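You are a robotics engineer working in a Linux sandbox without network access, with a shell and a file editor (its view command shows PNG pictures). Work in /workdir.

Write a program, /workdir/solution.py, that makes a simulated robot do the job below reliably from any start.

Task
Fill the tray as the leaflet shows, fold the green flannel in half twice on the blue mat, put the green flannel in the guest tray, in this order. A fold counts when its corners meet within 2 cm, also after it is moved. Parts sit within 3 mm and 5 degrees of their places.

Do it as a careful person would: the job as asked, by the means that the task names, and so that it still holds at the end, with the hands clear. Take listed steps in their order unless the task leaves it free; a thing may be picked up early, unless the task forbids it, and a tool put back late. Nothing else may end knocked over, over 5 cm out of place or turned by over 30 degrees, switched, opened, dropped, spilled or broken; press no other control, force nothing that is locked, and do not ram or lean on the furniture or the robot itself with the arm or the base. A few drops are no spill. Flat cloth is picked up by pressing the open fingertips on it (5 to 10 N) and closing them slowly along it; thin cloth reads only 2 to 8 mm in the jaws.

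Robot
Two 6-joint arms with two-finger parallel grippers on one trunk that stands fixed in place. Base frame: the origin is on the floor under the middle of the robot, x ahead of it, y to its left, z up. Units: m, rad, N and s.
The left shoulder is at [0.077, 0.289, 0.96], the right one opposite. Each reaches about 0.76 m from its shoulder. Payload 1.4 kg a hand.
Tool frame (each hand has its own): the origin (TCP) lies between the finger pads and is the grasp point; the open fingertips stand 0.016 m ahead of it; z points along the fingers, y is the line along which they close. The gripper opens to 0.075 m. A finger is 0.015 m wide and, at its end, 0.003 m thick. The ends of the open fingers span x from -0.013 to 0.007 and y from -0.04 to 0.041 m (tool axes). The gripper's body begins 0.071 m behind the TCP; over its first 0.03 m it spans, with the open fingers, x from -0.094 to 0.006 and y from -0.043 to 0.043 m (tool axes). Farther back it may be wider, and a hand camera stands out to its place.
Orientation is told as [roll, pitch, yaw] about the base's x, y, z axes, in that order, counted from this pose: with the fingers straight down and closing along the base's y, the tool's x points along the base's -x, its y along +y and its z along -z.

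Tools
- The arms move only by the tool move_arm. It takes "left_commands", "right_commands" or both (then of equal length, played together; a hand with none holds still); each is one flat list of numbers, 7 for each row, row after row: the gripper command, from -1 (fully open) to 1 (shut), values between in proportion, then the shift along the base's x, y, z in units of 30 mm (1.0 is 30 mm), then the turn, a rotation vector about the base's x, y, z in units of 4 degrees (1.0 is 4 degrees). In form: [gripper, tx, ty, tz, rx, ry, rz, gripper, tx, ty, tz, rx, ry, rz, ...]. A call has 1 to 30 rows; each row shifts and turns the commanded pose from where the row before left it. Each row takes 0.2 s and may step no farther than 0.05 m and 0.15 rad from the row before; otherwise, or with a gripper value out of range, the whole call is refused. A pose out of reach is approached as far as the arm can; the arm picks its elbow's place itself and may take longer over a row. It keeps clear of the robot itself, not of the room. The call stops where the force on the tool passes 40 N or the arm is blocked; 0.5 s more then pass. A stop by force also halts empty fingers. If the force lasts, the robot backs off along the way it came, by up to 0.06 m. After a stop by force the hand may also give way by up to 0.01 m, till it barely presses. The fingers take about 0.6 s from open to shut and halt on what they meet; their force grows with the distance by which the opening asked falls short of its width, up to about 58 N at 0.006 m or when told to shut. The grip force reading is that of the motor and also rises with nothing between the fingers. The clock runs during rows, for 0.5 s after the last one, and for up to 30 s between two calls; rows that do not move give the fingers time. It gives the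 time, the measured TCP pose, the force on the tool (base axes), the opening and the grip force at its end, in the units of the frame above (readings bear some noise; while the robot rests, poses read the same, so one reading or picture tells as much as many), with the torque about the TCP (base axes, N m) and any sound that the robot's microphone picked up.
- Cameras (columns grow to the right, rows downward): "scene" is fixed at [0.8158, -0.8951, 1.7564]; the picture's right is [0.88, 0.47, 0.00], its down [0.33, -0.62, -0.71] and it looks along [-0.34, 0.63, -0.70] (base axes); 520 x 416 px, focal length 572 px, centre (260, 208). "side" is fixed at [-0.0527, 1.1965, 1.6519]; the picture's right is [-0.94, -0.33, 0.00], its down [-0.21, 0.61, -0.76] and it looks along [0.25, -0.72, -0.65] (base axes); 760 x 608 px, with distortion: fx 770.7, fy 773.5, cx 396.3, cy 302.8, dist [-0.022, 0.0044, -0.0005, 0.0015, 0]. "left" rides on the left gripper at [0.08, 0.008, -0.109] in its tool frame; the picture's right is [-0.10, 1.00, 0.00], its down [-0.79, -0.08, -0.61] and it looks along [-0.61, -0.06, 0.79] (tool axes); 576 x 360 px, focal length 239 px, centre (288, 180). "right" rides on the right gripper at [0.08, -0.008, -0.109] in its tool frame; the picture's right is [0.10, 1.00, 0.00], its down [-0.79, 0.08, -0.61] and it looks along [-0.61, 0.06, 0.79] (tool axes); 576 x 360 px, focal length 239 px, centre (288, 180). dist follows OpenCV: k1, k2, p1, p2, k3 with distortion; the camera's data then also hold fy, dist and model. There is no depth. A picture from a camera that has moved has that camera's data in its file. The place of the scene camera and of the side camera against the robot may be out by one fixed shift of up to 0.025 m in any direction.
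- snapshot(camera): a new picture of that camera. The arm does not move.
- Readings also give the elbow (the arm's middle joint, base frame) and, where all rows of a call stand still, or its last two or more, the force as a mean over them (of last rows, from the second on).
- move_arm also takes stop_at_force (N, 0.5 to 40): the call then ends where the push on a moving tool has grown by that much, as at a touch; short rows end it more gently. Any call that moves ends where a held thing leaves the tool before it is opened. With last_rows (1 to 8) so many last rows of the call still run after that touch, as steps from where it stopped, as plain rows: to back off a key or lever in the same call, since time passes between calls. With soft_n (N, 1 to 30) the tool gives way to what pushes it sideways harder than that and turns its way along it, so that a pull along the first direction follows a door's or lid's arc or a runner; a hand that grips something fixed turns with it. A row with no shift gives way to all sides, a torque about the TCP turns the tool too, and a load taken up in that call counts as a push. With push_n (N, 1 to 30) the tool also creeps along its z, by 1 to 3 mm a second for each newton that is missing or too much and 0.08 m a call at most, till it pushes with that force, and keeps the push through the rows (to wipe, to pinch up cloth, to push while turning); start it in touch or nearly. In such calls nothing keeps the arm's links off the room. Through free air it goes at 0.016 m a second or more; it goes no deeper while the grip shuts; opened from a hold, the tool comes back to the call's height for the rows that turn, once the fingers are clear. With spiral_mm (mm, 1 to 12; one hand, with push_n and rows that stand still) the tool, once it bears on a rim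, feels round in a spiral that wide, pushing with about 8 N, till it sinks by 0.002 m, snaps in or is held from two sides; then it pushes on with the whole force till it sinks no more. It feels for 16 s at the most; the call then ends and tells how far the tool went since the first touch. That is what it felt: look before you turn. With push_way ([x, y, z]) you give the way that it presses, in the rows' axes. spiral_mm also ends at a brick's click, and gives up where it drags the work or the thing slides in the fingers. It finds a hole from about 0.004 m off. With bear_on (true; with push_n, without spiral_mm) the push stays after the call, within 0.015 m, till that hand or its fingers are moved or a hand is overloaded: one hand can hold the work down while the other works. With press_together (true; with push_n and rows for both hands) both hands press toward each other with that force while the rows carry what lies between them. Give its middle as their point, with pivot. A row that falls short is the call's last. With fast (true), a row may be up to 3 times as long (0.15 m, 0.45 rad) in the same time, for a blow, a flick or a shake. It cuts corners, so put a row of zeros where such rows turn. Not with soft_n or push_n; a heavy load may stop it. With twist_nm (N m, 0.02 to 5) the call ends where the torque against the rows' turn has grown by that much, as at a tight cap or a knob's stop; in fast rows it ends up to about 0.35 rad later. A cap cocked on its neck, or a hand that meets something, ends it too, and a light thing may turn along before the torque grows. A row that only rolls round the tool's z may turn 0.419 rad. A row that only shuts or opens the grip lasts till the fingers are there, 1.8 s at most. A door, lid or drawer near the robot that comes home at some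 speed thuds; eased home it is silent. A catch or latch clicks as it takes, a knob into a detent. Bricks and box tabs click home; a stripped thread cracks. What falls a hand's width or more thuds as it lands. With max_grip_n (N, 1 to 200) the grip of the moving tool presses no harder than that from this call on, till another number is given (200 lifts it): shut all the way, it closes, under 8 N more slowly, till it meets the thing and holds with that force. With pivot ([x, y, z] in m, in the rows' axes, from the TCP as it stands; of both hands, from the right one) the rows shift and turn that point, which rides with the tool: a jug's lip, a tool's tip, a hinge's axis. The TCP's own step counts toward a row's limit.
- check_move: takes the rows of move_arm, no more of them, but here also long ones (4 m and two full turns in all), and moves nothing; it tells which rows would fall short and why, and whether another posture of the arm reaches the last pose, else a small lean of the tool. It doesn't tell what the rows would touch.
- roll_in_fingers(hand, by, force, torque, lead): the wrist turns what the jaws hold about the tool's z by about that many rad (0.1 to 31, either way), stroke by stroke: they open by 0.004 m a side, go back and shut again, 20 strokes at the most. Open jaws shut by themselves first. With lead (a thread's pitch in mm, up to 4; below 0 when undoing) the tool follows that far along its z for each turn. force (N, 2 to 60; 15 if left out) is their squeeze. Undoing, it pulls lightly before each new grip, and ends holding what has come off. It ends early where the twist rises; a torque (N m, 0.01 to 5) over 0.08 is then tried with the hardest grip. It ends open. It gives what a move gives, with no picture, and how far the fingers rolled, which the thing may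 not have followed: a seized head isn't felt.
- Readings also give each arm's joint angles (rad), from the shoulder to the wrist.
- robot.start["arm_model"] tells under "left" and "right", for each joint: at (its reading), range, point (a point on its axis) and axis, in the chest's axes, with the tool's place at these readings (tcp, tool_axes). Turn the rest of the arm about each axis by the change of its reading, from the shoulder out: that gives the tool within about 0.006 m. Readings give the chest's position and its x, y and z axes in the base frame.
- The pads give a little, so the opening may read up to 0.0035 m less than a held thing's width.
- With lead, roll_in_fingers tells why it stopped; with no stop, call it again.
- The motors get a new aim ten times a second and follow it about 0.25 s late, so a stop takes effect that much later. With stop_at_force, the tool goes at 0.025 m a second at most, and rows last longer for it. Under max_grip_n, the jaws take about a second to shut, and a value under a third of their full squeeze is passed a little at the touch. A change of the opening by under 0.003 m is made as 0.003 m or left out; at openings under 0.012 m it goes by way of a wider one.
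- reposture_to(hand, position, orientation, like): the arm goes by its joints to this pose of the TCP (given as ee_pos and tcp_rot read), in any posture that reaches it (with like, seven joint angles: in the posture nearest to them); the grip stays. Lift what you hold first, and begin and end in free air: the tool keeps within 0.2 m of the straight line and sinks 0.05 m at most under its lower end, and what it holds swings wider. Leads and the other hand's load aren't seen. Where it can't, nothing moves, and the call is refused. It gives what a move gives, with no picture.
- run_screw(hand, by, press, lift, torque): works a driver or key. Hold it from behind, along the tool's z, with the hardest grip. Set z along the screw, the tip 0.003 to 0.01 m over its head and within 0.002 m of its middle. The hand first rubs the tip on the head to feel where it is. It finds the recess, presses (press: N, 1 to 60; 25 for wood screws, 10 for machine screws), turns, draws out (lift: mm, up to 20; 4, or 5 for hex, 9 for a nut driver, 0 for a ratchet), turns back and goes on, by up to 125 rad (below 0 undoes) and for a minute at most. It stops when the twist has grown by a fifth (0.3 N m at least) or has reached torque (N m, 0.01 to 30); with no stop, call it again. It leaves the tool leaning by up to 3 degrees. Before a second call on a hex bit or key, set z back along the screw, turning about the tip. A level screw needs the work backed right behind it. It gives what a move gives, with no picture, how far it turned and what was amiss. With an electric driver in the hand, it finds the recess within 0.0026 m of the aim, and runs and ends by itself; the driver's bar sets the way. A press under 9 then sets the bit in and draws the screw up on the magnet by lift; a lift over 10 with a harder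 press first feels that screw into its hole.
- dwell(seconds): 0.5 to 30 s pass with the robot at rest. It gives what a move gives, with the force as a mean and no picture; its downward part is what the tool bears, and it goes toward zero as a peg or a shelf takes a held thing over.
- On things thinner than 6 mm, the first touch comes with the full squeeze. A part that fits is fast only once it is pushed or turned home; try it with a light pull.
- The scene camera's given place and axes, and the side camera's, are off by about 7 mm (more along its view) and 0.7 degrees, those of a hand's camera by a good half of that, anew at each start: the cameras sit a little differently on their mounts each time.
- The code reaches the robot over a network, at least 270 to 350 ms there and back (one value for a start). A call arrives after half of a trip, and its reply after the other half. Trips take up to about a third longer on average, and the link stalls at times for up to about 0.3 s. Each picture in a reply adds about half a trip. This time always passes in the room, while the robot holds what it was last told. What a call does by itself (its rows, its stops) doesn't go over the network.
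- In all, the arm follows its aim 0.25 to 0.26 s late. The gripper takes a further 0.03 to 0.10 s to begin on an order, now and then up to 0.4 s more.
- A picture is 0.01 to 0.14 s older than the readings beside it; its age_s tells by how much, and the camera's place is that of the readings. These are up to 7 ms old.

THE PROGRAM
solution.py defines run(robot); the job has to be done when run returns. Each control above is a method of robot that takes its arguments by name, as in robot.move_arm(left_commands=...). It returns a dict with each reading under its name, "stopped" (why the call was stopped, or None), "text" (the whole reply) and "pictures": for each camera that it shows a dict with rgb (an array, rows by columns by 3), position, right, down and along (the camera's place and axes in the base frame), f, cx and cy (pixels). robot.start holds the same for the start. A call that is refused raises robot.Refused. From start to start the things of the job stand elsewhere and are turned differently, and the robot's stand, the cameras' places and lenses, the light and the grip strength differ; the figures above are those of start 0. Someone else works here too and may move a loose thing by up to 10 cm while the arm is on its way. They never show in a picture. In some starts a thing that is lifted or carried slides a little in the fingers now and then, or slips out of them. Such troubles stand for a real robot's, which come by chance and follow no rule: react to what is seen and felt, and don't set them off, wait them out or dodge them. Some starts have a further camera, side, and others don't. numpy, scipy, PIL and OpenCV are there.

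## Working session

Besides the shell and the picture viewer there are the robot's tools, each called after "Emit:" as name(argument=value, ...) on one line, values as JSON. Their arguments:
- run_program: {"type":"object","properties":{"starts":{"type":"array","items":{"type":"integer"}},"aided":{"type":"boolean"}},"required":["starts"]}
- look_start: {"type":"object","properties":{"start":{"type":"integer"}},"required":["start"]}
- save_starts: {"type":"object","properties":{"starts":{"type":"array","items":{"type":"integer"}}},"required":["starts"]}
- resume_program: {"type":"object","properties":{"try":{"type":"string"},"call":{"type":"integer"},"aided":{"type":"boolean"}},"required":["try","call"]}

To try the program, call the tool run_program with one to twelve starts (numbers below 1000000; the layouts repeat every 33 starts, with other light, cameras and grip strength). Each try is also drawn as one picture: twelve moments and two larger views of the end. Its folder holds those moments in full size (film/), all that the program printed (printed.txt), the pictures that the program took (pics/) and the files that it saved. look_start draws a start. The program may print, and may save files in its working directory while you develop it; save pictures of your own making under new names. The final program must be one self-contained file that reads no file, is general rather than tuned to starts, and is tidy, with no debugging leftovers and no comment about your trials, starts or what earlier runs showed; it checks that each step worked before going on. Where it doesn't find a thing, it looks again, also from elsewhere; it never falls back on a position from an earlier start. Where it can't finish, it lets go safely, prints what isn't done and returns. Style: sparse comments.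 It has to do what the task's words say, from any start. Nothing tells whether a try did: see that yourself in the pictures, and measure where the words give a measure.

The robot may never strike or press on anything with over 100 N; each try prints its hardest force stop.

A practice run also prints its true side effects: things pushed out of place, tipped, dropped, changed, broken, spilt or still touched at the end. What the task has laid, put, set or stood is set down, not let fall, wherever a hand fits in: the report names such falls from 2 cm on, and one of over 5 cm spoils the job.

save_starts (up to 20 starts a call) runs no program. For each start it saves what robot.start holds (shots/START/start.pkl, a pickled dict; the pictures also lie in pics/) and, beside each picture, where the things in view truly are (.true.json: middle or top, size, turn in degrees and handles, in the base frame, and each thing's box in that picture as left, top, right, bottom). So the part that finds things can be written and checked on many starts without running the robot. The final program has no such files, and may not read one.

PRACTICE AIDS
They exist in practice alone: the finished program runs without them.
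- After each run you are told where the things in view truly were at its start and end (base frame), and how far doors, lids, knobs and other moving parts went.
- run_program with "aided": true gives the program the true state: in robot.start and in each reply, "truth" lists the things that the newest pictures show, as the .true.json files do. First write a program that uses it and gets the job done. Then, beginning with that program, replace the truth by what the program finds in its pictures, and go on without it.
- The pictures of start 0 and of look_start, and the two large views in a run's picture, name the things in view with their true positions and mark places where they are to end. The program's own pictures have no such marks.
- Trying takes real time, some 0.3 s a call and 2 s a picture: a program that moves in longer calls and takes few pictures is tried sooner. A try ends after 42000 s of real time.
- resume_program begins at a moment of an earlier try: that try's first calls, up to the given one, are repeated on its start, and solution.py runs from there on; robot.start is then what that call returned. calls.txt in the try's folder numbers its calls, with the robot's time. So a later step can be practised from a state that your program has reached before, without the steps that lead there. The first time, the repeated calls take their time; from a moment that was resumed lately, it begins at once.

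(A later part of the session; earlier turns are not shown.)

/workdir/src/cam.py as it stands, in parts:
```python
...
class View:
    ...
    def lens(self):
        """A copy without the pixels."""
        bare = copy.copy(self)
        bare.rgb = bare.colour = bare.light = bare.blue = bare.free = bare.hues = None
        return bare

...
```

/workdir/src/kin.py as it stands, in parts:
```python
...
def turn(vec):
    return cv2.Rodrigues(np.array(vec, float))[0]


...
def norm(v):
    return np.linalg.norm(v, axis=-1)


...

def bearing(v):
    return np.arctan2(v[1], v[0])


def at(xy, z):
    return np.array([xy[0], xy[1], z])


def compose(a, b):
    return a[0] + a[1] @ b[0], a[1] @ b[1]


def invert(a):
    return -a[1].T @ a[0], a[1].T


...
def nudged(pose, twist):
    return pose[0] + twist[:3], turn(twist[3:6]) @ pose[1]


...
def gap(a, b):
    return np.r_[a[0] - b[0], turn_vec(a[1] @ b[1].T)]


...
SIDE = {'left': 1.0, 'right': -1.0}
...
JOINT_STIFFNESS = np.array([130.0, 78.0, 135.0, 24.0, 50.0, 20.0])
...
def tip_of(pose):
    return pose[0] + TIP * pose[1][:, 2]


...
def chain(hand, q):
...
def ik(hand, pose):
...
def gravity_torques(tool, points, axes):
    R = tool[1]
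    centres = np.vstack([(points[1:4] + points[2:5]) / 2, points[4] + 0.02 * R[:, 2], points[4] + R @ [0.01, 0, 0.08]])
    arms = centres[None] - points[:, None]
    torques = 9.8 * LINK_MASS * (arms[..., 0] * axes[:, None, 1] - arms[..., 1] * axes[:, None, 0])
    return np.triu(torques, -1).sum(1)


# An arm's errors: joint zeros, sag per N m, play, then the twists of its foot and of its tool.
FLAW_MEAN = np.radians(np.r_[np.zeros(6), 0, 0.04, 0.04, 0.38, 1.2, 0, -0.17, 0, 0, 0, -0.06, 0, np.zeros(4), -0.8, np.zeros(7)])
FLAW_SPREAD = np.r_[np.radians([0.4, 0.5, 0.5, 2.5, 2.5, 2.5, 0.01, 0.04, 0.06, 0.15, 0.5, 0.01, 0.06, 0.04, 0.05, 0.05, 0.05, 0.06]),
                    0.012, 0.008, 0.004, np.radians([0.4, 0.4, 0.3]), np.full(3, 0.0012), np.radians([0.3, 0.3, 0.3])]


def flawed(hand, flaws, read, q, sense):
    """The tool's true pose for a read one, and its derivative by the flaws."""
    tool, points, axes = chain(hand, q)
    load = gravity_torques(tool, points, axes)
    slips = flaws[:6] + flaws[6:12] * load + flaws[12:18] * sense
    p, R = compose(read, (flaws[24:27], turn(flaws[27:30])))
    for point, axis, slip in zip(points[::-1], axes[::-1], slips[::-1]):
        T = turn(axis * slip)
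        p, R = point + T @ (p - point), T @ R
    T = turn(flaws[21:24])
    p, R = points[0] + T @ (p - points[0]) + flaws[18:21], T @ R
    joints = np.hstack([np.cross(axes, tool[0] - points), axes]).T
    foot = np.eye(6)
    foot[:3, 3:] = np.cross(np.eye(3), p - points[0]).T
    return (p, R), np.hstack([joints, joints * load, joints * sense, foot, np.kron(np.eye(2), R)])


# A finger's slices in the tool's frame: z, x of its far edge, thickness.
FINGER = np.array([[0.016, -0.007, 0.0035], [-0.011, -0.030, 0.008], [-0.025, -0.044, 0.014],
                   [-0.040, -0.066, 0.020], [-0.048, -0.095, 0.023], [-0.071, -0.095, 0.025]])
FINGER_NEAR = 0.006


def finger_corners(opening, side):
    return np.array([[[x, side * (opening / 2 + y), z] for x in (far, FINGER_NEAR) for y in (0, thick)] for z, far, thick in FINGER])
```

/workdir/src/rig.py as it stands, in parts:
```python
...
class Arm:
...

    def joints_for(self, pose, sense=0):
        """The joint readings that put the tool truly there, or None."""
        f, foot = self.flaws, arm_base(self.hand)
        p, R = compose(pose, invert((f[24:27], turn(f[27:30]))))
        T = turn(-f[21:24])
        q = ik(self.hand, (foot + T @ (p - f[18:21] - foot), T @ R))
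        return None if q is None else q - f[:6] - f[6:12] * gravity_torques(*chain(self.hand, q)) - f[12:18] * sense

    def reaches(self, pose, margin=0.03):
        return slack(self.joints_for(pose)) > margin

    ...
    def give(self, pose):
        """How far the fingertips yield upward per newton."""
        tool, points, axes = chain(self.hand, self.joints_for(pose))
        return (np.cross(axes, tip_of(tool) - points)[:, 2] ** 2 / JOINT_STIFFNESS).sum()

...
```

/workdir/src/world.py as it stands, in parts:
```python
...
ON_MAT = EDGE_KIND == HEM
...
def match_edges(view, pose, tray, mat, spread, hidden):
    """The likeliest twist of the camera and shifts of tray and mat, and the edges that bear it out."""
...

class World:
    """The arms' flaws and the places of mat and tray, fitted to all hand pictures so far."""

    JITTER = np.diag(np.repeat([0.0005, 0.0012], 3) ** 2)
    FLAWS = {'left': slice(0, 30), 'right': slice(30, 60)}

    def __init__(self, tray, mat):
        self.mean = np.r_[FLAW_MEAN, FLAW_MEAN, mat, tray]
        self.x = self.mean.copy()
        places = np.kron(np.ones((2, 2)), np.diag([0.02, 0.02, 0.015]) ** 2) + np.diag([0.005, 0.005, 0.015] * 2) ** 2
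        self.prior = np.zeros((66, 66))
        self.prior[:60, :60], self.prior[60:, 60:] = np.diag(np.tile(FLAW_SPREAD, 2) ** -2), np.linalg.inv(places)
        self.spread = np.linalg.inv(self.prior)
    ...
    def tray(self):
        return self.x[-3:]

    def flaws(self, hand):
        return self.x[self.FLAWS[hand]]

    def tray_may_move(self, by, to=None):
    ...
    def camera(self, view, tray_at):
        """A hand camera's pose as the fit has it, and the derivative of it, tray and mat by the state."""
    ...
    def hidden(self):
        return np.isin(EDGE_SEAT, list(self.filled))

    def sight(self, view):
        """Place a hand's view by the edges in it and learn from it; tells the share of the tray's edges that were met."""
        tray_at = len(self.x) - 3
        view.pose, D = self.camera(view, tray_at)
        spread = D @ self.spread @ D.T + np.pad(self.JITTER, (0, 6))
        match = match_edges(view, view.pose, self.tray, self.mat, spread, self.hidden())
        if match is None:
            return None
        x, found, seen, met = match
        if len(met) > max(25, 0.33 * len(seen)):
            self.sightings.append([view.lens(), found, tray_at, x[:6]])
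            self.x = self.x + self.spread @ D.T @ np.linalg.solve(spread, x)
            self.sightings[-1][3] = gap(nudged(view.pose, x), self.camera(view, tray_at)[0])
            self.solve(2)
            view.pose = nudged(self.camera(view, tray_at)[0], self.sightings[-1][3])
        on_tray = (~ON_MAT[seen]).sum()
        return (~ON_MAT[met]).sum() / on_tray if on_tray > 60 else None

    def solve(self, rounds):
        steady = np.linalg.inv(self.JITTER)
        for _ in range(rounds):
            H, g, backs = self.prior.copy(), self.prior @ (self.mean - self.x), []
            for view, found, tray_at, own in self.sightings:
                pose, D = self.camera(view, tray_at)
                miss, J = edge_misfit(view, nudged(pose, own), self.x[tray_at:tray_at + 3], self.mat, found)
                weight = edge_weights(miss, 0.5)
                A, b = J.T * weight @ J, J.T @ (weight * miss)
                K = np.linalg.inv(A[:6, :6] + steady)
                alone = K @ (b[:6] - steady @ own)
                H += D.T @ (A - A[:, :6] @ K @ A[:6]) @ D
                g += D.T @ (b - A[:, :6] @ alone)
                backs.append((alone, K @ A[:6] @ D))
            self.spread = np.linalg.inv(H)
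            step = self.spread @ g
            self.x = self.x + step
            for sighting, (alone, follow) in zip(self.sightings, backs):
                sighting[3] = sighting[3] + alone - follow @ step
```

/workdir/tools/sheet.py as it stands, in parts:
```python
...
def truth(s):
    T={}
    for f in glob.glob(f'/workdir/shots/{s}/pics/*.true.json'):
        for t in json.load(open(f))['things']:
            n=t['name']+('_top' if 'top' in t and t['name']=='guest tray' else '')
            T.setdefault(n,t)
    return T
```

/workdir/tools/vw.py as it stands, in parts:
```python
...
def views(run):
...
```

```bash
cd /workdir; cat src/y0.py src/y1.py src/y2.py src/y3.py; cat tools/r11.py tools/r7.py tools/fake.py tools/env.py tools/vw.py tools/short.py tools/crop.py; ls runs v
```

```text
JOINT_STIFFNESS = np.array([130.0, 78, 135, 24, 50, 20])
SHEET = 0.31

def tip_of(pose): return pose[0] + TIP * pose[1][:, 2]
def tip_pose(tip, R): return np.asarray(tip, float) - TIP * R[:, 2], R
def resync(rig, arm, pose):
    rig.call('reposture_to', hand=arm.hand, position=pose[0].tolist(), orientation=Rot.from_matrix(pose[1] @ DOWN).as_euler('xyz').tolist())
    arm.aim = pose
    say('resync', gap(arm.read, pose) * 1000)
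def give(arm, pose):
    tool, points, axes = chain(arm.hand, arm.joints_for(pose))
    return (np.cross(axes, tip_of(tool) - points)[:, 2] ** 2 / JOINT_STIFFNESS).sum()
def pinch_pose(arm, xy, heading, z=TABLE):
    for lean in np.arange(0, 0.9, 0.04):
        pose = tip_pose(at(xy, z), tool_rot(heading, lean))
        if arm.reaches(pose, 0.05) and arm.reaches(shifted(pose, 0.03 * UP), 0.03): return pose
def hold(arm, tip, heading, lean=0.0, toward=None):
    way = facing(arm.hand, tip) if toward is None else toward
    for l in np.arange(lean, 1.8, 0.02):
        pose = tip_pose(tip, tool_rot(way, l, wrap(heading - way)))
        if arm.reaches(pose, 0.04): return pose
    raise Trouble(f'no hold pose {arm.hand} {tip}')
def best_heading(arm, xy, closing):
    return min((wrap(closing + k * np.pi / 2) for k in (-1, 1)), key=lambda h: abs(wrap(h - facing(arm.hand, xy))))
def pinch2(rig, arm, xy, heading, width, force=7, top=0.005, pics=False, swing=True):
    pose = pinch_pose(arm, xy, heading, TABLE + top)
    if pose is None: raise Trouble('no pinch pose')
    if swing: rig.swing(arm, [arm.joints_for(hold(arm, at(xy, TABLE + 0.085), heading))], opening=width)
    near = shifted(pose, 0.014 * UP)
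    rig.line(arm, shifted(pose, 0.03 * UP), near, pace=0.02, opening=width)
    miss = at((near[0] - arm.pose[0])[:2], 0)
    depth = 0.003 + force * give(arm, pose)
    f0 = arm.force
    rig.line(arm, shifted(pose, 0.7 * miss - depth * UP), pace=0.01, rest=1)
    t1, f1 = tip_of(arm.pose) - at(xy, TABLE), arm.force
    if pics: rig.look(arm)
    if not rig.jaws(arm, 0, rows=min(10, int(width / 0.005))): rig.jaws(arm, 0)
    t2, f2 = tip_of(arm.pose) - at(xy, TABLE), arm.force
    if pics: rig.look(arm)
    say('pinch', arm.hand, 'lean %.2f depth %.0f' % (np.arccos(-pose[1][2, 2]), depth * 1000), (t1 * 1000).round(), (t2 * 1000).round(), 'f', f0[2], f1[2], f2[2], 'open', arm.opening)
    return pose
def tips_path(rig, paths, headings, pace=0.03, step=0.03, **kw):
    """paths: hand -> tip points"""
    chains = {h: np.array([tip_of(rig.arms[h].aimed())] + list(p)) for h, p in paths.items()}
    n = np.maximum(1, np.ceil(np.max([norm(np.diff(c, axis=0)) for c in chains.values()], 0) / step)).astype(int)
    out = {}
    for h, c in chains.items():
        arm = rig.arms[h]
        pts = [a + (b - a) * (k + 1) / m for a, b, m in zip(c, c[1:], n) for k in range(m)]
        R0 = arm.aimed()[1]
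        h0 = headings[h] if np.ndim(headings[h]) == 0 else headings[h][0]
        hs = np.linspace(*(headings[h] if np.ndim(headings[h]) else (h0, h0)), len(pts) + 1)
        poses = [hold(arm, p, hh) for p, hh in zip(pts, hs[1:])]
        off = turn_vec(R0 @ hold(arm, c[0], h0)[1].T)
        out[h] = []
        for k, (p, pose) in enumerate(zip(pts, poses)):
            blend = tip_pose(p, turn(off * max(0, 1 - (k + 1) / 3)) @ pose[1])
            out[h].append(blend if arm.reaches(blend, 0.01) else pose)
    return rig.follow(out, pace, **kw)
def rel(rig, arm, k): return ((corners(rig)[k] - tip_of(arm.pose)) * 1000).round()

def run(robot):
    rig, L, R = resume(robot, '011_start10/rig_68.pkl')
    resync(rig, R, PARK['right']); resync(rig, L, L.read)
    x0, y0 = rig.world.mat[:2] - MAT_HALF
    say('mat corner', x0, y0); tell('start')
    for k in (2, 3, 1):
        cs = corners(rig)[:, :2]; c = cs[k]
        b = unit(unit(cs[(k + 1) % 4] - c) + unit(cs[k - 1] - c)); xy = c + 0.022 * b
        pose = pinch2(rig, L, xy, best_heading(L, xy, bearing(b)), 0.06)
        rig.line(L, shifted(pose, 0.035 * UP)); rig.look(L)
        say('held', L.opening, rel(rig, L, k))
        rig.line(L, shifted(pose, at(-0.008 * b, 0.006)), pace=0.02)
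        release(rig, L, 0.05); rig.look(L); tell('after')
    survey(rig, L, np.array([0.42, 0.33]))
    save_rig(rig, DEV['tray'])
    lo, hi = square(rig)
    ids = [int(norm(corners(rig)[:, :2] - c).argmin()) for c in (lo[0], hi[0], lo[1], hi[1])]
    ex = unit(lo[1] - lo[0] + hi[1] - hi[0]); ey = np.array([-ex[1], ex[0]])
    head = bearing(ey)
    pl = pinch2(rig, L, hi[0] + 0.018 * ex - 0.012 * ey, head, 0.055, pics=True); rig.line(L, shifted(pl, 0.012 * UP))
    pr = pinch2(rig, R, lo[0] + 0.018 * ex + 0.012 * ey, head, 0.055, pics=True); rig.line(R, shifted(pr, 0.012 * UP))
    rig.look(R); say('held', L.opening, R.opening, rel(rig, L, ids[1]), rel(rig, R, ids[0])); need(L); need(R)
    span = norm(pl[0] - pr[0]) - 0.005
    xa, ya = max(x0 + 0.03, 0.26), y0 + 0.04
    H = {'left': np.pi / 2, 'right': np.pi / 2}
    def both(*pts, **kw):
        return tips_path(rig, {'right': [[xa + x, ya, TABLE + z] for x, z in pts], 'left': [[xa + x, ya + span, TABLE + z] for x, z in pts]}, H, **kw)
    def status(tag):
        shots(rig, tag, ('left', 'right')); say('   ', L.opening, R.opening, L.force, R.force, rel(rig, L, ids[1]), rel(rig, R, ids[0]), 'tips', tip_of(L.pose), tip_of(R.pose))
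    both((0.08, 0.12), (0.08, 0.31), (-0.03, 0.31), rest=4); status('hang')
    save_rig(rig, DEV['tray'])
    l = tip_of(R.pose)[2] - corners(rig)[:, 2].min(); say('l', l)
    both((-0.03, l + 0.008), (0.03, l - 0.015), (0.18, l - 0.16), pace=0.025); status('half')
    far = corners(rig)[ids[2:]]
    e = far[:, 0].mean() - xa
    both((e + 0.10, 0.085), (e + 0.055, 0.04), pace=0.02); status('over')
    tips_path(rig, {'right': [far[0] + [0.035, 0.012, 0.014]], 'left': [far[1] + [0.035, -0.012, 0.014]]}, H, pace=0.015); status('down')
    rig.send({h: [rig.arms[h].aim] * 4 for h in SIDE}, {h: np.linspace(1, -0.35, 5)[1:] for h in SIDE}); status('open')
    tips_path(rig, {h: [tip_of(rig.arms[h].aimed()) + 0.07 * UP] for h in SIDE}, H, pace=0.02); status('up')
    rig.swing(R, [R.joints_for(hold_pose(R, np.array([0.3, -0.1, 0.98]), 0.4)), ik('right', PARK['right'])])
    survey(rig, L, np.array([xa + 0.1, ya + 0.15]))
    save_rig(rig, DEV['tray'])

def run(robot):
    rig, L, R = resume(robot, '015_start10/rig_156.pkl')
    lo, hi = square(rig)
    a, b = lo.mean(0), hi.mean(0)
    ey = unit(b - a); ex = np.array([ey[1], -ey[0]]); head = bearing(ex)
    ids = np.argsort(corners(rig)[:, 1])
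    across_ = 0.07
    length = norm(b - a)
    pose = pinch2(rig, L, a + across_ * ex + 0.02 * ey, head, 0.06, force=7)
    def P(y, z, roll): return tip_pose(at(a + across_ * ex + y * ey, TABLE + z), rz(head) @ rx(-roll) @ DOWN)
    def go(*pts, **kw): rig.line(L, *[P(*p) for p in pts], **kw)
    def status(tag):
        shots(rig, tag, ('left',)); say('   ', L.opening, rel(rig, L, ids[0]), rel(rig, L, ids[1]), 'tips', tip_of(L.pose))
    go((0.022, 0.02, 0), (0.05, 0.065, 0.2), (0.1, 0.1, 0.5), (0.155, 0.115, 0.8), pace=0.02); status('top'); need(L)
    go((0.21, 0.095, 1.0), (length - 0.06, 0.06, 1.05), pace=0.02); status('over')
    go((length - 0.048, 0.036, 1.05), pace=0.015); status('down')
    rig.jaws(L, 0.035, rows=4); status('open')
    go((length - 0.02, 0.036, 1.05), pace=0.01); status('out')
    go((length + 0.03, 0.04, 1.05), pace=0.01); status('out2')
    go((length + 0.04, 0.1, 0.5), pace=0.02)
    survey(rig, L, b + [0.07, -0.07], False)
    save_rig(rig, DEV['tray'])

def run(robot):
    rig, L, R = resume(robot, '015_start10/rig_156.pkl')
    lo, hi = square(rig)
    a, b = lo.mean(0), hi.mean(0)
    ey = unit(b - a); ex = np.array([ey[1], -ey[0]]); head = bearing(ex)
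    ids = np.argsort(corners(rig)[:, 1])
    across_ = 0.07
    length = norm(b - a)
    pose = pinch2(rig, L, a + across_ * ex + 0.02 * ey, head, 0.06, force=7)
    def P(y, z, roll): return tip_pose(at(a + across_ * ex + y * ey, TABLE + z), rz(head) @ rx(-roll) @ DOWN)
    def go(*pts, **kw): rig.line(L, *[P(*p) for p in pts], **kw)
    def status(tag):
        shots(rig, tag, ('left',)); say('   ', L.opening, rel(rig, L, ids[0]), rel(rig, L, ids[1]), 'tips', tip_of(L.pose))
    go((0.022, 0.02, 0), (0.05, 0.065, 0.2), (0.1, 0.1, 0.5), (0.155, 0.115, 0.8), pace=0.02); need(L)
    go((0.21, 0.095, 1.0), (length - 0.06, 0.06, 1.05), pace=0.02)
    go((length - 0.048, 0.036, 1.05), pace=0.015)
    rig.jaws(L, 0.035, rows=4)
    go((length - 0.02, 0.036, 0.95), (length + 0.02, 0.04, 0.85), pace=0.01)
    go((length + 0.03, 0.1, 0.4), pace=0.02)
    survey(rig, L, b + [0.07, -0.07], False)
    save_rig(rig, DEV['tray'])
    spine = b - 0.158 * ey + 0.075 * ex
    pose = pinch2(rig, L, spine + 0.025 * ey, head, 0.075, force=8, top=0.015, pics=True)
    rig.line(L, shifted(pose, 0.03 * UP), pace=0.015); status('held'); need(L)
    bay = rig.world.tray[:2] + BAY
    def G(*pts, **kw): tips_path(rig, {'left': [at(p, TABLE + z) for p, z in pts]}, {'left': head}, **kw)
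    G((spine + 0.06 * ey, 0.12), (spine + 0.08 * ey, 0.18), pace=0.02, rest=2); status('hang')
    l = tip_of(L.pose)[2] - corners(rig)[:, 2].min(); say('l', l)
    G((bay + [0, 0.085], 0.18), (bay + [0, 0.085], l + 0.018), pace=0.025); status('above')
    G((bay + [0, 0.04], l), (bay + [0, -0.02], 0.07), (bay + [0, -0.05], 0.03), pace=0.015); status('down')
    rig.jaws(L, 0.06, rows=4); status('open')
    G((bay + [0, -0.05], 0.1), pace=0.02)
    survey(rig, L, bay, False); say('bay', bay)
from r8 import *
def predict2(hand,f,state,mount,c,lam,kind):
    read,q,sense=state
    tool,points,axes=chain(hand,q); load=gravity_torques(tool,points,axes)
    sl=f[:6]+f[6:12]*load+f[12:18]*sense; q1=q+sl
    J,t1=jac(hand,q if 'J0' in kind else q+f[:6] if 'J1' in kind else q1)
    t=np.r_[f[18:21]+np.cross(f[21:24],t1[0]-points[0]),f[21:24]]
    d=J.T@np.linalg.solve(J@J.T+lam**2*np.eye(6),t)
    s=min(1,c/np.abs(d).max())
    P=compose(fk(hand,q1+s*d),compose(invert(tool),read))
    return compose(compose(P,(f[24:27],turn(f[27:30]))),mount),s
if __name__=='__main__':
  for runs,hand in ((['020_start10','021_start10'],'right'),):
    M,mount=measure(runs,hand); s=int(runs[0].split('start')[1]); M=M[::2] if len(M)>50 else M
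    W=[v for v in views(runs[0]) if v.camera==hand][-1].world
    T=compose(flat_pose(np.r_[truth(s)['guest tray']['centre'][:2],0]),invert(flat_pose(W[0])))
    M=[(n,st,compose(T,p),I) for n,st,p,I in M]
    for kind in ('J0','J2'):
      for damp in (0,1):
        def res(x):
            f=FLAW_MEAN+FLAW_SPREAD*x[:30]
            return np.concatenate([x[:30]*.5]+[m[3]@gap(predict2(hand,f,m[1],mount,x[30]*.1,x[31]*.01*damp,kind)[0],m[2]) for m in M])
        x0=np.r_[np.zeros(30),1.65,1.]; x0[18]=1.6; x0[19]=.7; x0[23]=-2.5; x0[0]=2.5; x0[3:6]=1.6,.7,-1.8; r=least_squares(res,x0,max_nfev=25); f=FLAW_MEAN+FLAW_SPREAD*r.x[:30]
        print(runs[0],kind,'cost %.0f/%d'%(2*r.cost,6*len(M)),'c %.3f lam %.3f'%(r.x[30]*.1,r.x[31]*.01*damp),'foot',(f[18:21]*1000).round(1),np.degrees(f[21:24]).round(2),'offs',np.degrees(f[:6]).round(2),'sag',np.degrees(f[6:12]).round(2),'play',np.degrees(f[12:18]).round(2),'tool',f[24:27]*1000,np.degrees(f[27:]))
from r3 import *
for run in sys.argv[1:]:
  print(run)
  for v in views(run):
    if v.camera in SIDE and v.n>24:
        sp=np.diag(np.r_[[.007]*3,[.012]*3,[1e-5]*6]**2)
        m=match_edges(v,v.pose,*v.world,sp,np.zeros(len(EDGES),bool))
        if m is None: continue
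        x=m[0]; new=tip_of(compose(nudged(v.pose,x),invert(v.mount)))
        print(v.n,v.camera[0],v.state[1].round(2),len(m[3]),len(m[2]),((new-tip_of(v.tool))*1000).round(1),(x[3:6]*1000).round(0))
"""A kinematic stand-in for the robot, for catching slips of the pen offline."""
from env import *
use('kin','cam','world','rig','setup','outline','cloth')
def fake_rig(s):
    d=load(s); T=truth(s)
    class Robot:
        start=d
        class Refused(Exception): pass
    rig=Rig(Robot())
    rig.world=World(np.r_[T['guest tray']['centre'][:2],0],np.r_[T['blue mat']['top'][:2],0])
    def put(arm,pose):
        arm.aim=arm.read=pose; q=ik(arm.hand,pose)
        if q is None or slack(q)<-0.021: raise Trouble('ik')
        arm.q=q; arm.unsure=False
    rig.low=9
    def send(commands,grips=None,rest=0,**o):
        for k in range(max(map(len,commands.values()))):
            for h,ps in commands.items():
                a=rig.arms[h]; p=ps[min(k,len(ps)-1)]; g=gap(p,a.aim)
                if norm(g[:3])>.08 or norm(g[3:])>.25: raise Trouble(f'step {norm(g[:3]):.3f} {norm(g[3:]):.3f}')
                put(a,p)
            for h in commands: rig.low=min(rig.low,rig.clearance(rig.arms[h],[rig.arms[h].q],table=False))
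        for h,g in (grips or {}).items():
            a=rig.arms[h]; a.grip=float(np.ravel(g)[-1]); a.opening=max(0.004,JAW*(1-a.grip)/2)
        return True
    rig.send=send
    for h,a in rig.arms.items(): put(a,PARKED[h])
    return rig
if __name__=='__main__':
  import traceback
  seen=set()
  for s in range(33):
    key=tuple(truth(s)['blue mat']['top'])
    if key in seen: continue
    seen.add(key)
    rig=fake_rig(s); f=Flannel(rig); L,R=f.left,f.right; rig.look=lambda a:None; out=[]
    def step(n,fn):
        rig.low=9
        try: fn(); out.append(f'{n}:{rig.low*1000:.0f}')
        except Exception as e: out.append(f'{n}:!{e}')
    for y in (.06,.26): step('sv',lambda:rig.travel(L,f.hold(L,[max(f.mat_corner[0]+.08,.3),f.mat_corner[1]+y,1.0],ACROSS)))
    c=np.array(truth(s)['green flannel']['centre'][:2])
    step('P',lambda:f.pinch(L,f.pinch_along(L,c+[.06,0],AHEAD,.008,.5),.055))
    step('up',lambda:f.carry({L: [tip_of(L.aimed()) + 0.1 * UP, at(f.station + [0.04, 0.06], TABLE + 0.47)]}, {L: 0.3}))
    tip=tip_of(L.pose); way = unit(tip[:2] - arm_base('right')[:2] + [0.25, 0])
    step('see',lambda:rig.travel(R,tip_pose(at(tip[:2] - 0.27 * way, TABLE + 0.27), tool_rot(bearing(way), 0.95))))
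    step('park',lambda:rig.park(R))
    step('trail',lambda:f.trail(.4,towards(.6)))
    step('hov',lambda:rig.travel(R, R.leaning(shifted(f.pinch_pose(R, f.station, ACROSS), 0.09 * UP + [-0.02, 0.0, 0])), opening=JAW))
    step('tail',lambda:f.pinch(R,f.pinch_along(R,f.station+.03,towards(.6)),.058))
    step('lay',lambda:f.lay(.34))
    step('put',lambda:(f.carry({L: [at(tip_of(L.aimed())[:2] + [0.05, -0.02], TABLE + 0.015)]}),f.let_go(L)))
    step('sv',lambda:rig.travel(L,f.hold(L,[max(f.mat_corner[0]+.08,.3),f.mat_corner[1]+.12,1.0],ACROSS)))
    step('apex',lambda:f.pinch(L,f.pinch_along(L,f.station+[.03,.13],AHEAD),.058))
    for h in (ACROSS,0,-.8): step('lay',lambda:f.lay(.26,{L:ACROSS,R:h}))
    step('down',lambda:f.put_down(.26))
    print(s,f.mat_corner.round(2),(f.station-f.mat_corner).round(3),' '.join(out))
import sys; sys.path[:0]=['/workdir/tools']
from sheet import *
def use(*names):
    g=sys._getframe(1).f_globals
    for n in names: exec(compile(open(f'/workdir/src/{n}.py').read(),f'/workdir/src/{n}.py','exec'),g)
np.set_printoptions(precision=4,suppress=True,linewidth=170)
def ortho(v,x0,x1,y0,y1,z,res,img=None):
    xs=np.arange(x1,x0,-res); ys=np.arange(y1,y0,-res)
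    P=np.stack(np.broadcast_arrays(xs[:,None],ys[None],z),-1)
    uv=v.project(P).astype(np.float32)
    return cv2.remap(v.rgb if img is None else img,uv,None,cv2.INTER_CUBIC)
from env import *
use('kin','cam','world')
def views(run):
    out=[]
    with open((glob.glob(f'/workdir/runs/{run}/views.pkl') or glob.glob(f'/workdir/runs/{run}*/views.pkl'))[0],'rb') as f:
        while True:
            try: d=pickle.load(f)
            except EOFError: break
            v=object.__new__(View); v.__dict__.update(d); v.rgb=cv2.imdecode(d['png'],1)
            v.colour = v.rgb.astype(np.float32) + 4
            v.light = v.colour[..., 0] + v.colour[..., 1]
            v.blue = (v.colour[..., 2] - v.colour[..., 0]) / (1.5 * np.percentile(v.colour[::4, ::4], 75))
            v.free = np.ones(v.rgb.shape[:2], np.uint8)
            logs=np.log(cv2.GaussianBlur(v.colour,(0,0),0.8)); v.hues=(logs[...,1:2]-logs[...,::2]-getattr(v,'cast',0)).astype(np.float32)
            if hasattr(v,'mount'): v.mask_gripper(v.mount,v.opening)
            out.append(v)
    return out
def tile(v,w=400,h=260):
    im=v.rgb
    if v.camera in('scene','side'):
        t=[t for t in v.truth or [] if t['name']=='green flannel']
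        c=v.project(np.array(t[0]['centre']) if t else np.array([.38,.33,.8]))
        s=0.5*v.focal[0]/norm(v.pose[0]-[.38,.33,.8])/h*1.1
        return cv2.warpAffine(im,np.array([[s,0,c[0]-s*w/2],[0,s,c[1]-s*h/2]]),(w,h),flags=cv2.WARP_INVERSE_MAP|cv2.INTER_CUBIC)
    return cv2.resize(im,(w,round(w*360/576)),interpolation=cv2.INTER_AREA)
if __name__=='__main__':
    V=views(sys.argv[1])
    if ',' in sys.argv[2]: ns=[int(n) for n in sys.argv[2].split(',') if n]; V=[v for v in V if v.n in ns]
    else:
        lo,hi=int(sys.argv[2]),int(sys.argv[3])
        cams=sys.argv[4].split(',') if len(sys.argv)>4 else None
        V=[v for v in V if lo<=v.n<=hi and (cams is None or v.camera in cams)]
    V=V[:24]
    sheet([tile(v) for v in V],min(4,len(V)),'/workdir/v/a.png',1,[f'{v.n} {v.camera}' for v in V]); print([v.n for v in V])
import sys,re,glob,ast,numpy as np
for d in sorted(glob.glob(f'/workdir/runs/{sys.argv[1]}*'),key=lambda d:int(d.split('start')[-1].split('_')[0])):
    print('==',d.split('/')[-1])
    for l in open(d+'/say.txt').read().split('\n')[int(sys.argv[2]):]:
        if len(sys.argv)>3 and not re.search(sys.argv[3],l): continue
        if "{'centre'" in l:
            i=l.index('{'); t=ast.literal_eval(l[i:])
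            l=l[:i]+' '.join('(%d,%d,%d)'%(round(c[0]*1e3),round(c[1]*1e3),round((c[2]-.74)*1e3)) for c in t['own_corners'])+f" open {t.get('lies_open')}"
        if l.strip(): print(l[:200])
from vw import *
# crop.py RUN n,n,.. half(m) : crops round the flannel's true corners
def crop(v,c,half,size=300):
    uv=v.project(c); s=half*v.focal[0]/max(v.local(c)[2],.03)/size*2
    return cv2.warpAffine(v.rgb,np.array([[s,0,uv[0]-s*size/2],[0,s,uv[1]-s*size/2]]),(size,size),flags=cv2.WARP_INVERSE_MAP|cv2.INTER_CUBIC)
def true_corners(v):
    t=[t for t in v.truth or [] if t['name']=='green flannel']; m=[t for t in v.truth or [] if t['name']=='blue mat']
    if not t: return None
    off=np.r_[v.world[1][:2]-m[0]['top'][:2],0] if m and hasattr(v,'world') else np.zeros(3)
    return np.array(t[0]['own_corners'])+off
def overlay(v,scale=1.5):
    im=cv2.resize(v.rgb,None,fx=scale,fy=scale,interpolation=cv2.INTER_CUBIC)
    P=placed_edges(*v.world)[0]; P=P[v.local(P)[:,2]>.03]
    for u in v.project(P): cv2.circle(im,tuple(np.round((u+.5)*scale-.5).astype(int).tolist()),1,(255,0,0),-1)
    T=true_corners(v)
    if T is not None:
        for u in v.project(T): cv2.drawMarker(im,tuple(np.round((u+.5)*scale-.5).astype(int).tolist()),(255,255,0),cv2.MARKER_CROSS,9)
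    return im
runs:
003_start0
004_start0
004_start10
004_start2
005_start15
006_start10
007_start0
008_start0
009_start0
009_start3
010_start0
010_start3
010_start31
011_start0
011_start1
011_start10
011_start18
011_start23
011_start27
011_start3
011_start31
011_start5
012_start10
013_start10
014_start12
014_start4
015_start10
016_start10
017_start10
018_start10
019_start0
019_start1
019_start11
019_start15
019_start18
019_start3
019_start31
019_start5
020_start0
020_start1
020_start10
021_start1
021_start10
021_start2

v:
a.png
b.png
m_020_start10_021_start10right.pkl
m_020_start1_021_start1right.pkl
m_021_start10left.pkl
m_021_start1right.pkl
m_021_start2right.pkl
poses.pkl
scene0.png
scene1.png
scene2.png
side0.png
```

```bash
cd /workdir
python3 - <<'E'
import re
s=open('/workdir/src/kin.py').read()
a=s.index("# An arm's errors"); b=s.index("# A finger's slices")
new='''# An arm's errors: joint zeros, sag per N m, play, then the twists of its foot and of its tool.
FLAW_MEAN = np.r_[np.radians([0, 0, 0, 0, 0, 0, 0, 0.04, 0.04, 0.38, 1.2, 0, -0.11, 0, 0, 0, -0.06, 0]),
                  0.008, 0, 0, np.radians([0, -1.0, 0]), np.zeros(6)]
FLAW_SPREAD = np.r_[np.radians([0.7, 0.5, 0.5, 2.5, 2.5, 2.5, 0.01, 0.04, 0.06, 0.15, 0.5, 0.01, 0.06, 0.04, 0.05, 0.05, 0.05, 0.06]),
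                    0.012, 0.008, 0.004, np.radians([0.4, 0.7, 0.7]), np.full(3, 0.0012), np.radians([0.3, 0.3, 0.3])]
MOST_STRAIN = 0.165


def jacobian(tool, points, axes):
    return np.hstack([np.cross(axes, tool[0] - points), axes]).T


def strain(hand, flaws, q):
    """The joint turns that stand for the foot's twist, and their derivative by it."""
    tool, points, axes = chain(hand, q)
    foot = np.eye(6)
    foot[:3, 3:] = np.cross(np.eye(3), tool[0] - points[0]).T
    by_foot = np.linalg.solve(jacobian(tool, points, axes), foot)
    turns = by_foot @ flaws[18:24]
    k = np.abs(turns).argmax()
    if abs(turns[k]) <= MOST_STRAIN:
        return turns, by_foot
    share = MOST_STRAIN / abs(turns[k])
    return share * turns, share * (by_foot - np.outer(turns, by_foot[k]) / turns[k])


def flawed(hand, flaws, read, q, sense):
    """The tool's true pose for a read one, and its derivative by the flaws."""
    links = chain(hand, q)
    load = gravity_torques(*links)
    slipped = q + flaws[:6] + flaws[6:12] * load + flaws[12:18] * sense
    turns, by_foot = strain(hand, flaws, slipped)
    true = chain(hand, slipped + turns)
    p, R = compose(compose(true[0], compose(invert(links[0]), read)), (flaws[24:27], turn(flaws[27:30])))
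    joints = jacobian(*links)
    return (p, R), np.hstack([joints, joints * load, joints * sense, jacobian(*true) @ by_foot, np.kron(np.eye(2), R)])


def joints_for(hand, flaws, pose):
    """The joint readings that put the tool truly there, or None."""
    q = true = ik(hand, compose(pose, invert((flaws[24:27], turn(flaws[27:30])))))
    if q is None:
        return None
    for _ in range(3):
        q = true - strain(hand, flaws, q)[0]
    return q - flaws[:6] - flaws[6:12] * gravity_torques(*chain(hand, q))


'''
s=s[:a]+new+s[b:]
s=s.replace('''def bearing(v):''','''def cross(a, b):
    return a[..., [1, 2, 0]] * b[..., [2, 0, 1]] - a[..., [2, 0, 1]] * b[..., [1, 2, 0]]


def bearing(v):''')
s=s.replace('np.cross','cross')
open('/workdir/src/kin.py','w').write(s)
s=open('/workdir/src/rig.py').read()
a=s.index("    def joints_for("); b=s.index("    def reaches")
s=s[:a]+'''    def joints_for(self, pose):
        return joints_for(self.hand, self.flaws, pose)

'''+s[b:]
s=s.replace('''        tool, points, axes = chain(self.hand, self.joints_for(pose))
        return (np.cross(axes, tip_of(tool) - points)[:, 2] ** 2 / JOINT_STIFFNESS).sum()''','''        tool, points, axes = chain(self.hand, self.joints_for(pose))
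        return (cross(axes, tip_of(tool) - points)[:, 2] ** 2 / JOINT_STIFFNESS).sum()''')
open('/workdir/src/rig.py','w').write(s)
E
sed -i 's/np\.cross/cross/g' src/cam.py src/world.py src/rig.py src/cloth.py src/outline.py
cat tools/r3.py tools/r8.py; cat src/z2.py
```

```text
from crop import *
def wide(v):
    sp=np.diag(np.r_[[.007]*3,[.012]*3,[1e-5]*6]**2)
    hid=np.zeros(len(EDGES),bool)
    seen0=expected_edges(v,v.pose,*v.world,hid); 
    if len(seen0[0])<25: return None
    f0=find_edges(v,*seen0,2); m0=(np.abs(edge_misfit(v,v.pose,*v.world,f0)[0])<.6).sum()
    m=match_edges(v,v.pose,*v.world,sp,hid)
    if m is None: return None
    x=m[0]; tip=tip_of(v.tool); new=tip_of(compose(nudged(v.pose,x),invert(v.mount)))
    return m0,len(m[3]),len(m[2]),((new-tip)*1000).round(1)
if __name__=='__main__':
  for run in sys.argv[1:]:
    print(run)
    for v in views(run):
        if v.camera=='right': print('  ',v.n,v.camera,tip_of(v.tool).round(2),v.state[1].round(1),wide(v))
from crop import *
from scipy.optimize import least_squares
import os
def measure(runs,hand):
    key='/workdir/v/m_'+'_'.join(runs)+hand+'.pkl'
    if os.path.exists(key): return pickle.load(open(key,'rb'))
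    out=[]; ref=None
    for run in runs:
        V=[v for v in views(run) if v.camera==hand]; W=V[-1].world
        if ref is None: ref=W; mount=V[-1].mount
        T=compose(flat_pose(ref[0]),invert(flat_pose(W[0])))
        for v in V:
            sp=np.diag(np.r_[[.007]*3,[.012]*3,[1e-5]*6]**2)
            m=match_edges(v,v.pose,*W,sp,np.zeros(len(EDGES),bool))
            if m is None or len(m[3])<60: continue
            pose=nudged(v.pose,m[0]); J=edge_misfit(v,pose,*W,m[1])[1][:,:6]
            C=np.linalg.inv(J.T@J/.5**2+np.eye(6))+np.diag(np.repeat([.0003,.0008],3)**2)
            out.append((v.n,v.state,compose(T,pose),np.linalg.cholesky(np.linalg.inv(C)).T))
    pickle.dump((out,mount),open(key,'wb')); return out,mount
def jac(hand,q):
    tool,points,axes=chain(hand,q); return np.hstack([np.cross(axes,tool[0]-points),axes]).T,tool
def need(hand,f,q):
    J,tool=jac(hand,q); t=np.r_[f[18:21]+np.cross(f[21:24],tool[0]-arm_base(hand)),f[21:24]]
    return np.linalg.solve(J,t),J,t
def predict(hand,f,state,mount,s):
    g=f[:30].copy(); g[18:24]*=s
    return compose(flawed(hand,g,*state)[0],mount)
if __name__=='__main__':
    hand='right'; M,mount=measure(['020_start10','021_start10'],hand)
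    n=len(M)
    def res(x):
        f=FLAW_MEAN+FLAW_SPREAD*x[:30]
        return np.concatenate([x[:30]*.5,[(s-1)*(3 if m[1][1][1]>.66 else 300) for s,m in zip(x[30:],M)]]+[m[3]@gap(predict(hand,f,m[1],mount,s),m[2]) for s,m in zip(x[30:],M)])
    r=least_squares(res,np.r_[np.zeros(30),np.ones(n)],max_nfev=12); f=FLAW_MEAN+FLAW_SPREAD*r.x[:30]
    print('cost',2*r.cost,6*n,'foot',f[18:21]*1000,np.degrees(f[21:24]),'offs',np.degrees(f[:6]))
    for s,m in sorted(zip(r.x[30:],M),key=lambda a:a[0])[:45:2]:
        dq=need(hand,f,m[1][1])[0]; print(m[0],m[1][1].round(2),'s %.2f'%s,np.degrees(dq).round(1),'max*s %.2f l2*s %.2f'%(np.degrees(abs(dq).max())*s,np.degrees(norm(dq))*s))

def run(robot):
    rig = begin(robot); R = rig.arms['right']; L = rig.arms['left']
    rig.world.sight = lambda v: (setattr(v, 'pose', rig.world.camera(v, 63)[0]), None)[1]
    def visit(arm, q, cam=None):
        q = np.array(q, float)
        if slack(q) < .02 or rig.clearance(arm, [q]) < .015: return False
        route = rig.way(arm, arm.aimed_joints(), q)
        if route is None: return False
        rig.swing(arm, route, rest=1); rig.look(cam or arm)
        say(' | '.join(l for l in DEV['text'].split('\n') if 'chest' in l or 'right_contact' in l or 'right_torque' in l or 'right_elbow' in l), L.q.round(2), R.q.round(2)); return True
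    j1 = facing('right', rig.world.tray[:2] + [0, .02])
    for q2 in (.5, .6, .7, .75, .8, .85, .9, .95, 1.0, 1.05, .95, .9, .85, .8, .7, .6):
        visit(R, (j1, q2, 1.0 - (q2 - .6) * .85, 1.15, 1.57, 0))
    for q in ((0.9, .2, 1.7, 1.0, 1.57, 0), (-.2, .2, 1.7, 1.0, 1.57, 0), (-.2, .6, 1.2, .9, 1.57, 0), (-.2, 1.0, .65, .9, 1.57, 0), (-.2, 1.15, .6, .2, 1.57, 0), (-1.2, 1.0, .65, .4, 1.57, 0), (-1.2, -.3, 2.2, 1.0, 1.57, 0)):
        visit(L, q, R)
    rig.park(L); rig.park(R)
    j1 = -facing('left', rig.world.tray[:2] + [0, .05])
    for q2 in (.5, .6, .7, .8, .9, 1.0, 1.05, .8, .6):
        visit(L, (j1, q2, 1.0 - (q2 - .6) * .85, 1.15, 1.57, 0))
```

```bash
cd /workdir; python3 - <<'E'
s=open('/workdir/src/world.py').read()
a=s.index("    def sight(self, view)"); b=s.index("    def solve(")
s=s[:a]+'''    def sight(self, view):
        """Place a hand's view by the edges in it and learn from it; tells the share of the tray's edges that were met."""
        view.pose, D = self.camera(view, len(self.x) - 3)
        known = D @ self.spread @ D.T
        match = match_edges(view, view.pose, self.tray, self.mat, known + np.pad(self.JITTER, (0, 6)), self.hidden())
        if match is None:
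            return None
        if met_enough(match, 25, 0.33):
            self.learn(view, match, known + np.pad(self.JITTER, (0, 6)))
        elif len(match[2]) > 100:
            wider = match_edges(view, view.pose, self.tray, self.mat, known + self.ASTRAY, self.hidden())
            if wider and met_enough(wider, 60, 0.45):
                match = wider
                self.tray_may_move(0.004)
                self.learn(view, match, known + self.ASTRAY)
        on_tray, met = ((~ON_MAT[edges]).sum() for edges in match[2:])
        return met / on_tray if on_tray > 60 else None

    def learn(self, view, match, spread):
        tray_at, x = len(self.x) - 3, match[0]
        self.x = self.x + self.spread @ self.camera(view, tray_at)[1].T @ np.linalg.solve(spread, x)
        own = gap(nudged(view.pose, x), self.camera(view, tray_at)[0])
        self.sightings.append([view.lens(), match[1], tray_at, own])
        self.solve(4 if len(self.sightings) < 15 else 2)
        view.pose = nudged(self.camera(view, tray_at)[0], self.sightings[-1][3])

'''+s[b:]
s=s.replace('''    FLAWS = {''','''    ASTRAY = np.diag([0.006, 0.006, 0.006, 0.012, 0.012, 0.012, 0.004, 0.004, 0.02, 1e-5, 1e-5, 1e-5]) ** 2
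    FLAWS = {''')
s=s.replace('''class World:''','''def met_enough(match, count, share):
    return len(match[3]) > max(count, share * len(match[2]))


class World:''')
open('/workdir/src/world.py','w').write(s)
E
cat > tools/r12.py <<'E'
from crop import *
import time
for run in sys.argv[1:]:
    V=views(run); H=[v for v in V if v.camera in SIDE]
    s=int(run.split('start')[1]); T=truth(s)
    W=World(*H[0].world); out=[]
    far=[min([v for v in H[8:] if v.camera==h and v.state[1][1]<1.1 and v.state[1][2]>.55],key=lambda v:v.state[1][2],default=None) for h in SIDE]
    order=H[:8]+[v for v in far if v]+[v for v in H[8:] if v not in far]
    t=time.time()
    for k,v in enumerate(order):
        pred=W.camera(v,len(W.x)-3)[0]; n=len(W.sightings); nx=len(W.x); tray0=W.tray.copy()
        met=W.sight(v)
        e=tip_of(compose(v.pose,invert(v.mount)))-tip_of(compose(pred,invert(v.mount)))-at(W.tray-tray0,0)
        if k>=8: out.append('%s%.1f:%s%s'%(v.camera[0],v.state[1][2],'%.1f'%(norm(e)*1000) if len(W.sightings)>n else '-','W' if len(W.x)>nx else ''))
        if k==9: print(run,'gauge',(W.tray[:2]-T['guest tray']['centre'][:2])*1000)
    print(' '.join(out),'%.1fs'%(time.time()-t))
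    print('gauge',(W.tray[:2]-T['guest tray']['centre'][:2])*1000,[((W.flaws(h)[18:21]*1000).round(),np.degrees(W.flaws(h)[21:24]).round(1)) for h in SIDE])
E
cd tools; python3 r12.py 021_start10 021_start1 021_start2 020_start1 020_start0
```

```text
021_start10 gauge [ 2.3113 -1.4758]
l0.7:0.1 r0.7:8.5 r1.1:0.9 r1.0:0.3 r0.9:0.6 r0.9:0.4 r0.9:0.4 r0.8:0.3 r0.8:0.1 r0.7:0.1 r0.7:0.2 r0.7:0.8 r0.7:1.4 r0.8:1.6 r0.8:1.8 r0.9:1.6 r1.0:1.2 r1.0:1.0 r1.0:0.8 r1.0:0.7 r1.0:0.6 r1.0:0.5 r1.0:0.4 l1.1:0.3 l1.0:1.0 l0.9:0.1 l0.8:0.7 l0.7:1.0 l0.7:0.4 l0.8:0.3 l1.0:0.6 2.7s
gauge [ 1.6761 -0.3863] [(array([ 9.,  1., -1.]), array([ 0. , -0.9, -0.2])), (array([20.,  6., -4.]), array([ 0.2, -1. , -0.7]))]
021_start1 gauge [ 0.8012 -0.4024]
l0.6:1.3 r0.6:1.8 r1.1:0.4 r1.0:0.2 r0.9:0.2 r0.9:0.3 r0.8:0.2 r0.8:0.2 r0.8:0.4 r0.7:0.5 r0.7:0.1 r0.7:0.4 r0.7:0.2 r0.8:0.2 r0.8:0.2 r0.9:0.3 r1.0:0.4 r1.0:0.3 r1.0:0.3 r1.0:0.3 r1.0:0.3 r1.0:0.3 r1.0:0.2 r1.0:0.2 l1.1:0.3 l1.0:0.1 l0.9:0.5 l0.8:0.4 l0.8:0.6 l0.7:0.5 l0.8:0.4 l1.0:0.2 3.0s
gauge [0.6505 0.2324] [(array([ 7., -1., -2.]), array([ 0. , -0.7,  0.2])), (array([12.,  1., -3.]), array([-0.3, -1.3, -0.3]))]
021_start2 gauge [ 6.9353 -4.2615]
l0.6:1.0 r0.6:1.3 r1.1:1.3 r1.0:0.4 r0.9:0.3 r0.9:0.6 r0.8:0.7 r0.8:0.9 r0.7:0.3 r0.7:0.4 r0.6:0.2 r0.7:0.8 r0.7:0.2 r0.8:0.2 r0.8:0.4 r0.9:0.2 r1.0:0.5 r1.0:0.4 r1.0:0.4 r1.0:0.4 r1.0:0.3 r1.0:0.2 r1.0:0.2 r1.0:0.2 l1.1:0.8 l1.0:0.2 l0.9:0.4 l0.9:0.6 l0.8:0.3 l0.7:0.2 l0.8:0.2 l1.0:0.4 2.7s
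gauge [ 8.0715 -3.2148] [(array([ 8.,  2., -1.]), array([-0. , -0.9,  0. ])), (array([ 2., -0., -0.]), array([ 0.1, -0.6,  0.2]))]
020_start1 gauge [0.1662 0.7702]
r0.6:2.4 r1.5:0.7 r0.7:0.2 r0.7:0.4 r0.7:0.5 r0.7:0.6 r0.6:0.1 r0.6:0.2 r0.7:0.2 r0.6:0.7 r0.6:0.4 r0.7:0.2 r0.7:0.3 r0.6:0.4 r0.7:0.5 r0.7:0.2 r0.7:0.3 r0.7:0.6 r0.7:0.7 r0.7:0.5 r1.9:0.6 r1.6:0.4 r1.5:0.2 r2.0:0.5 r1.3:0.7 r1.6:0.2 r2.0:0.5 r2.6:1.0 r2.3:0.2 r2.5:0.7 r2.1:0.4 r1.4:0.2 r0.9:0.5 r1.8:0.3 r1.3:0.2 r1.4:0.3 2.8s
gauge [-1.1883  0.0229] [(array([ 6., -0., -2.]), array([ 0.1, -0.9,  0.2])), (array([10.,  1., -3.]), array([-0.3, -1.9,  0.1]))]
020_start0 gauge [ 1.2015 -1.9874]
r0.6:1.1 r1.5:0.3 r0.7:0.3 r0.6:0.2 r0.7:0.6 r0.7:0.3 r0.6:0.6 r0.7:0.1 r0.7:0.2 r0.6:0.3 r0.7:0.3 r0.6:0.3 r0.7:0.4 r0.7:0.4 r0.7:0.7 r0.7:0.3 r0.7:0.4 r0.7:0.7 r0.7:0.5 r0.7:0.4 r1.7:0.5 r1.4:0.3 r1.4:0.3 r2.0:0.5 r1.0:0.8 r1.5:0.2 r1.8:0.5 r2.6:0.8 r2.2:0.3 r2.0:0.8 r1.4:0.2 r1.6:0.5 r1.1:0.3 r1.3:0.2 r1.4:0.1 r1.6:0.6 2.9s
gauge [ 1.4703 -1.5387] [(array([ 6., -2., -2.]), array([ 0.1, -1. , -0.1])), (array([ 9., -1., -2.]), array([-0.1, -0.8, -0.2]))]
```

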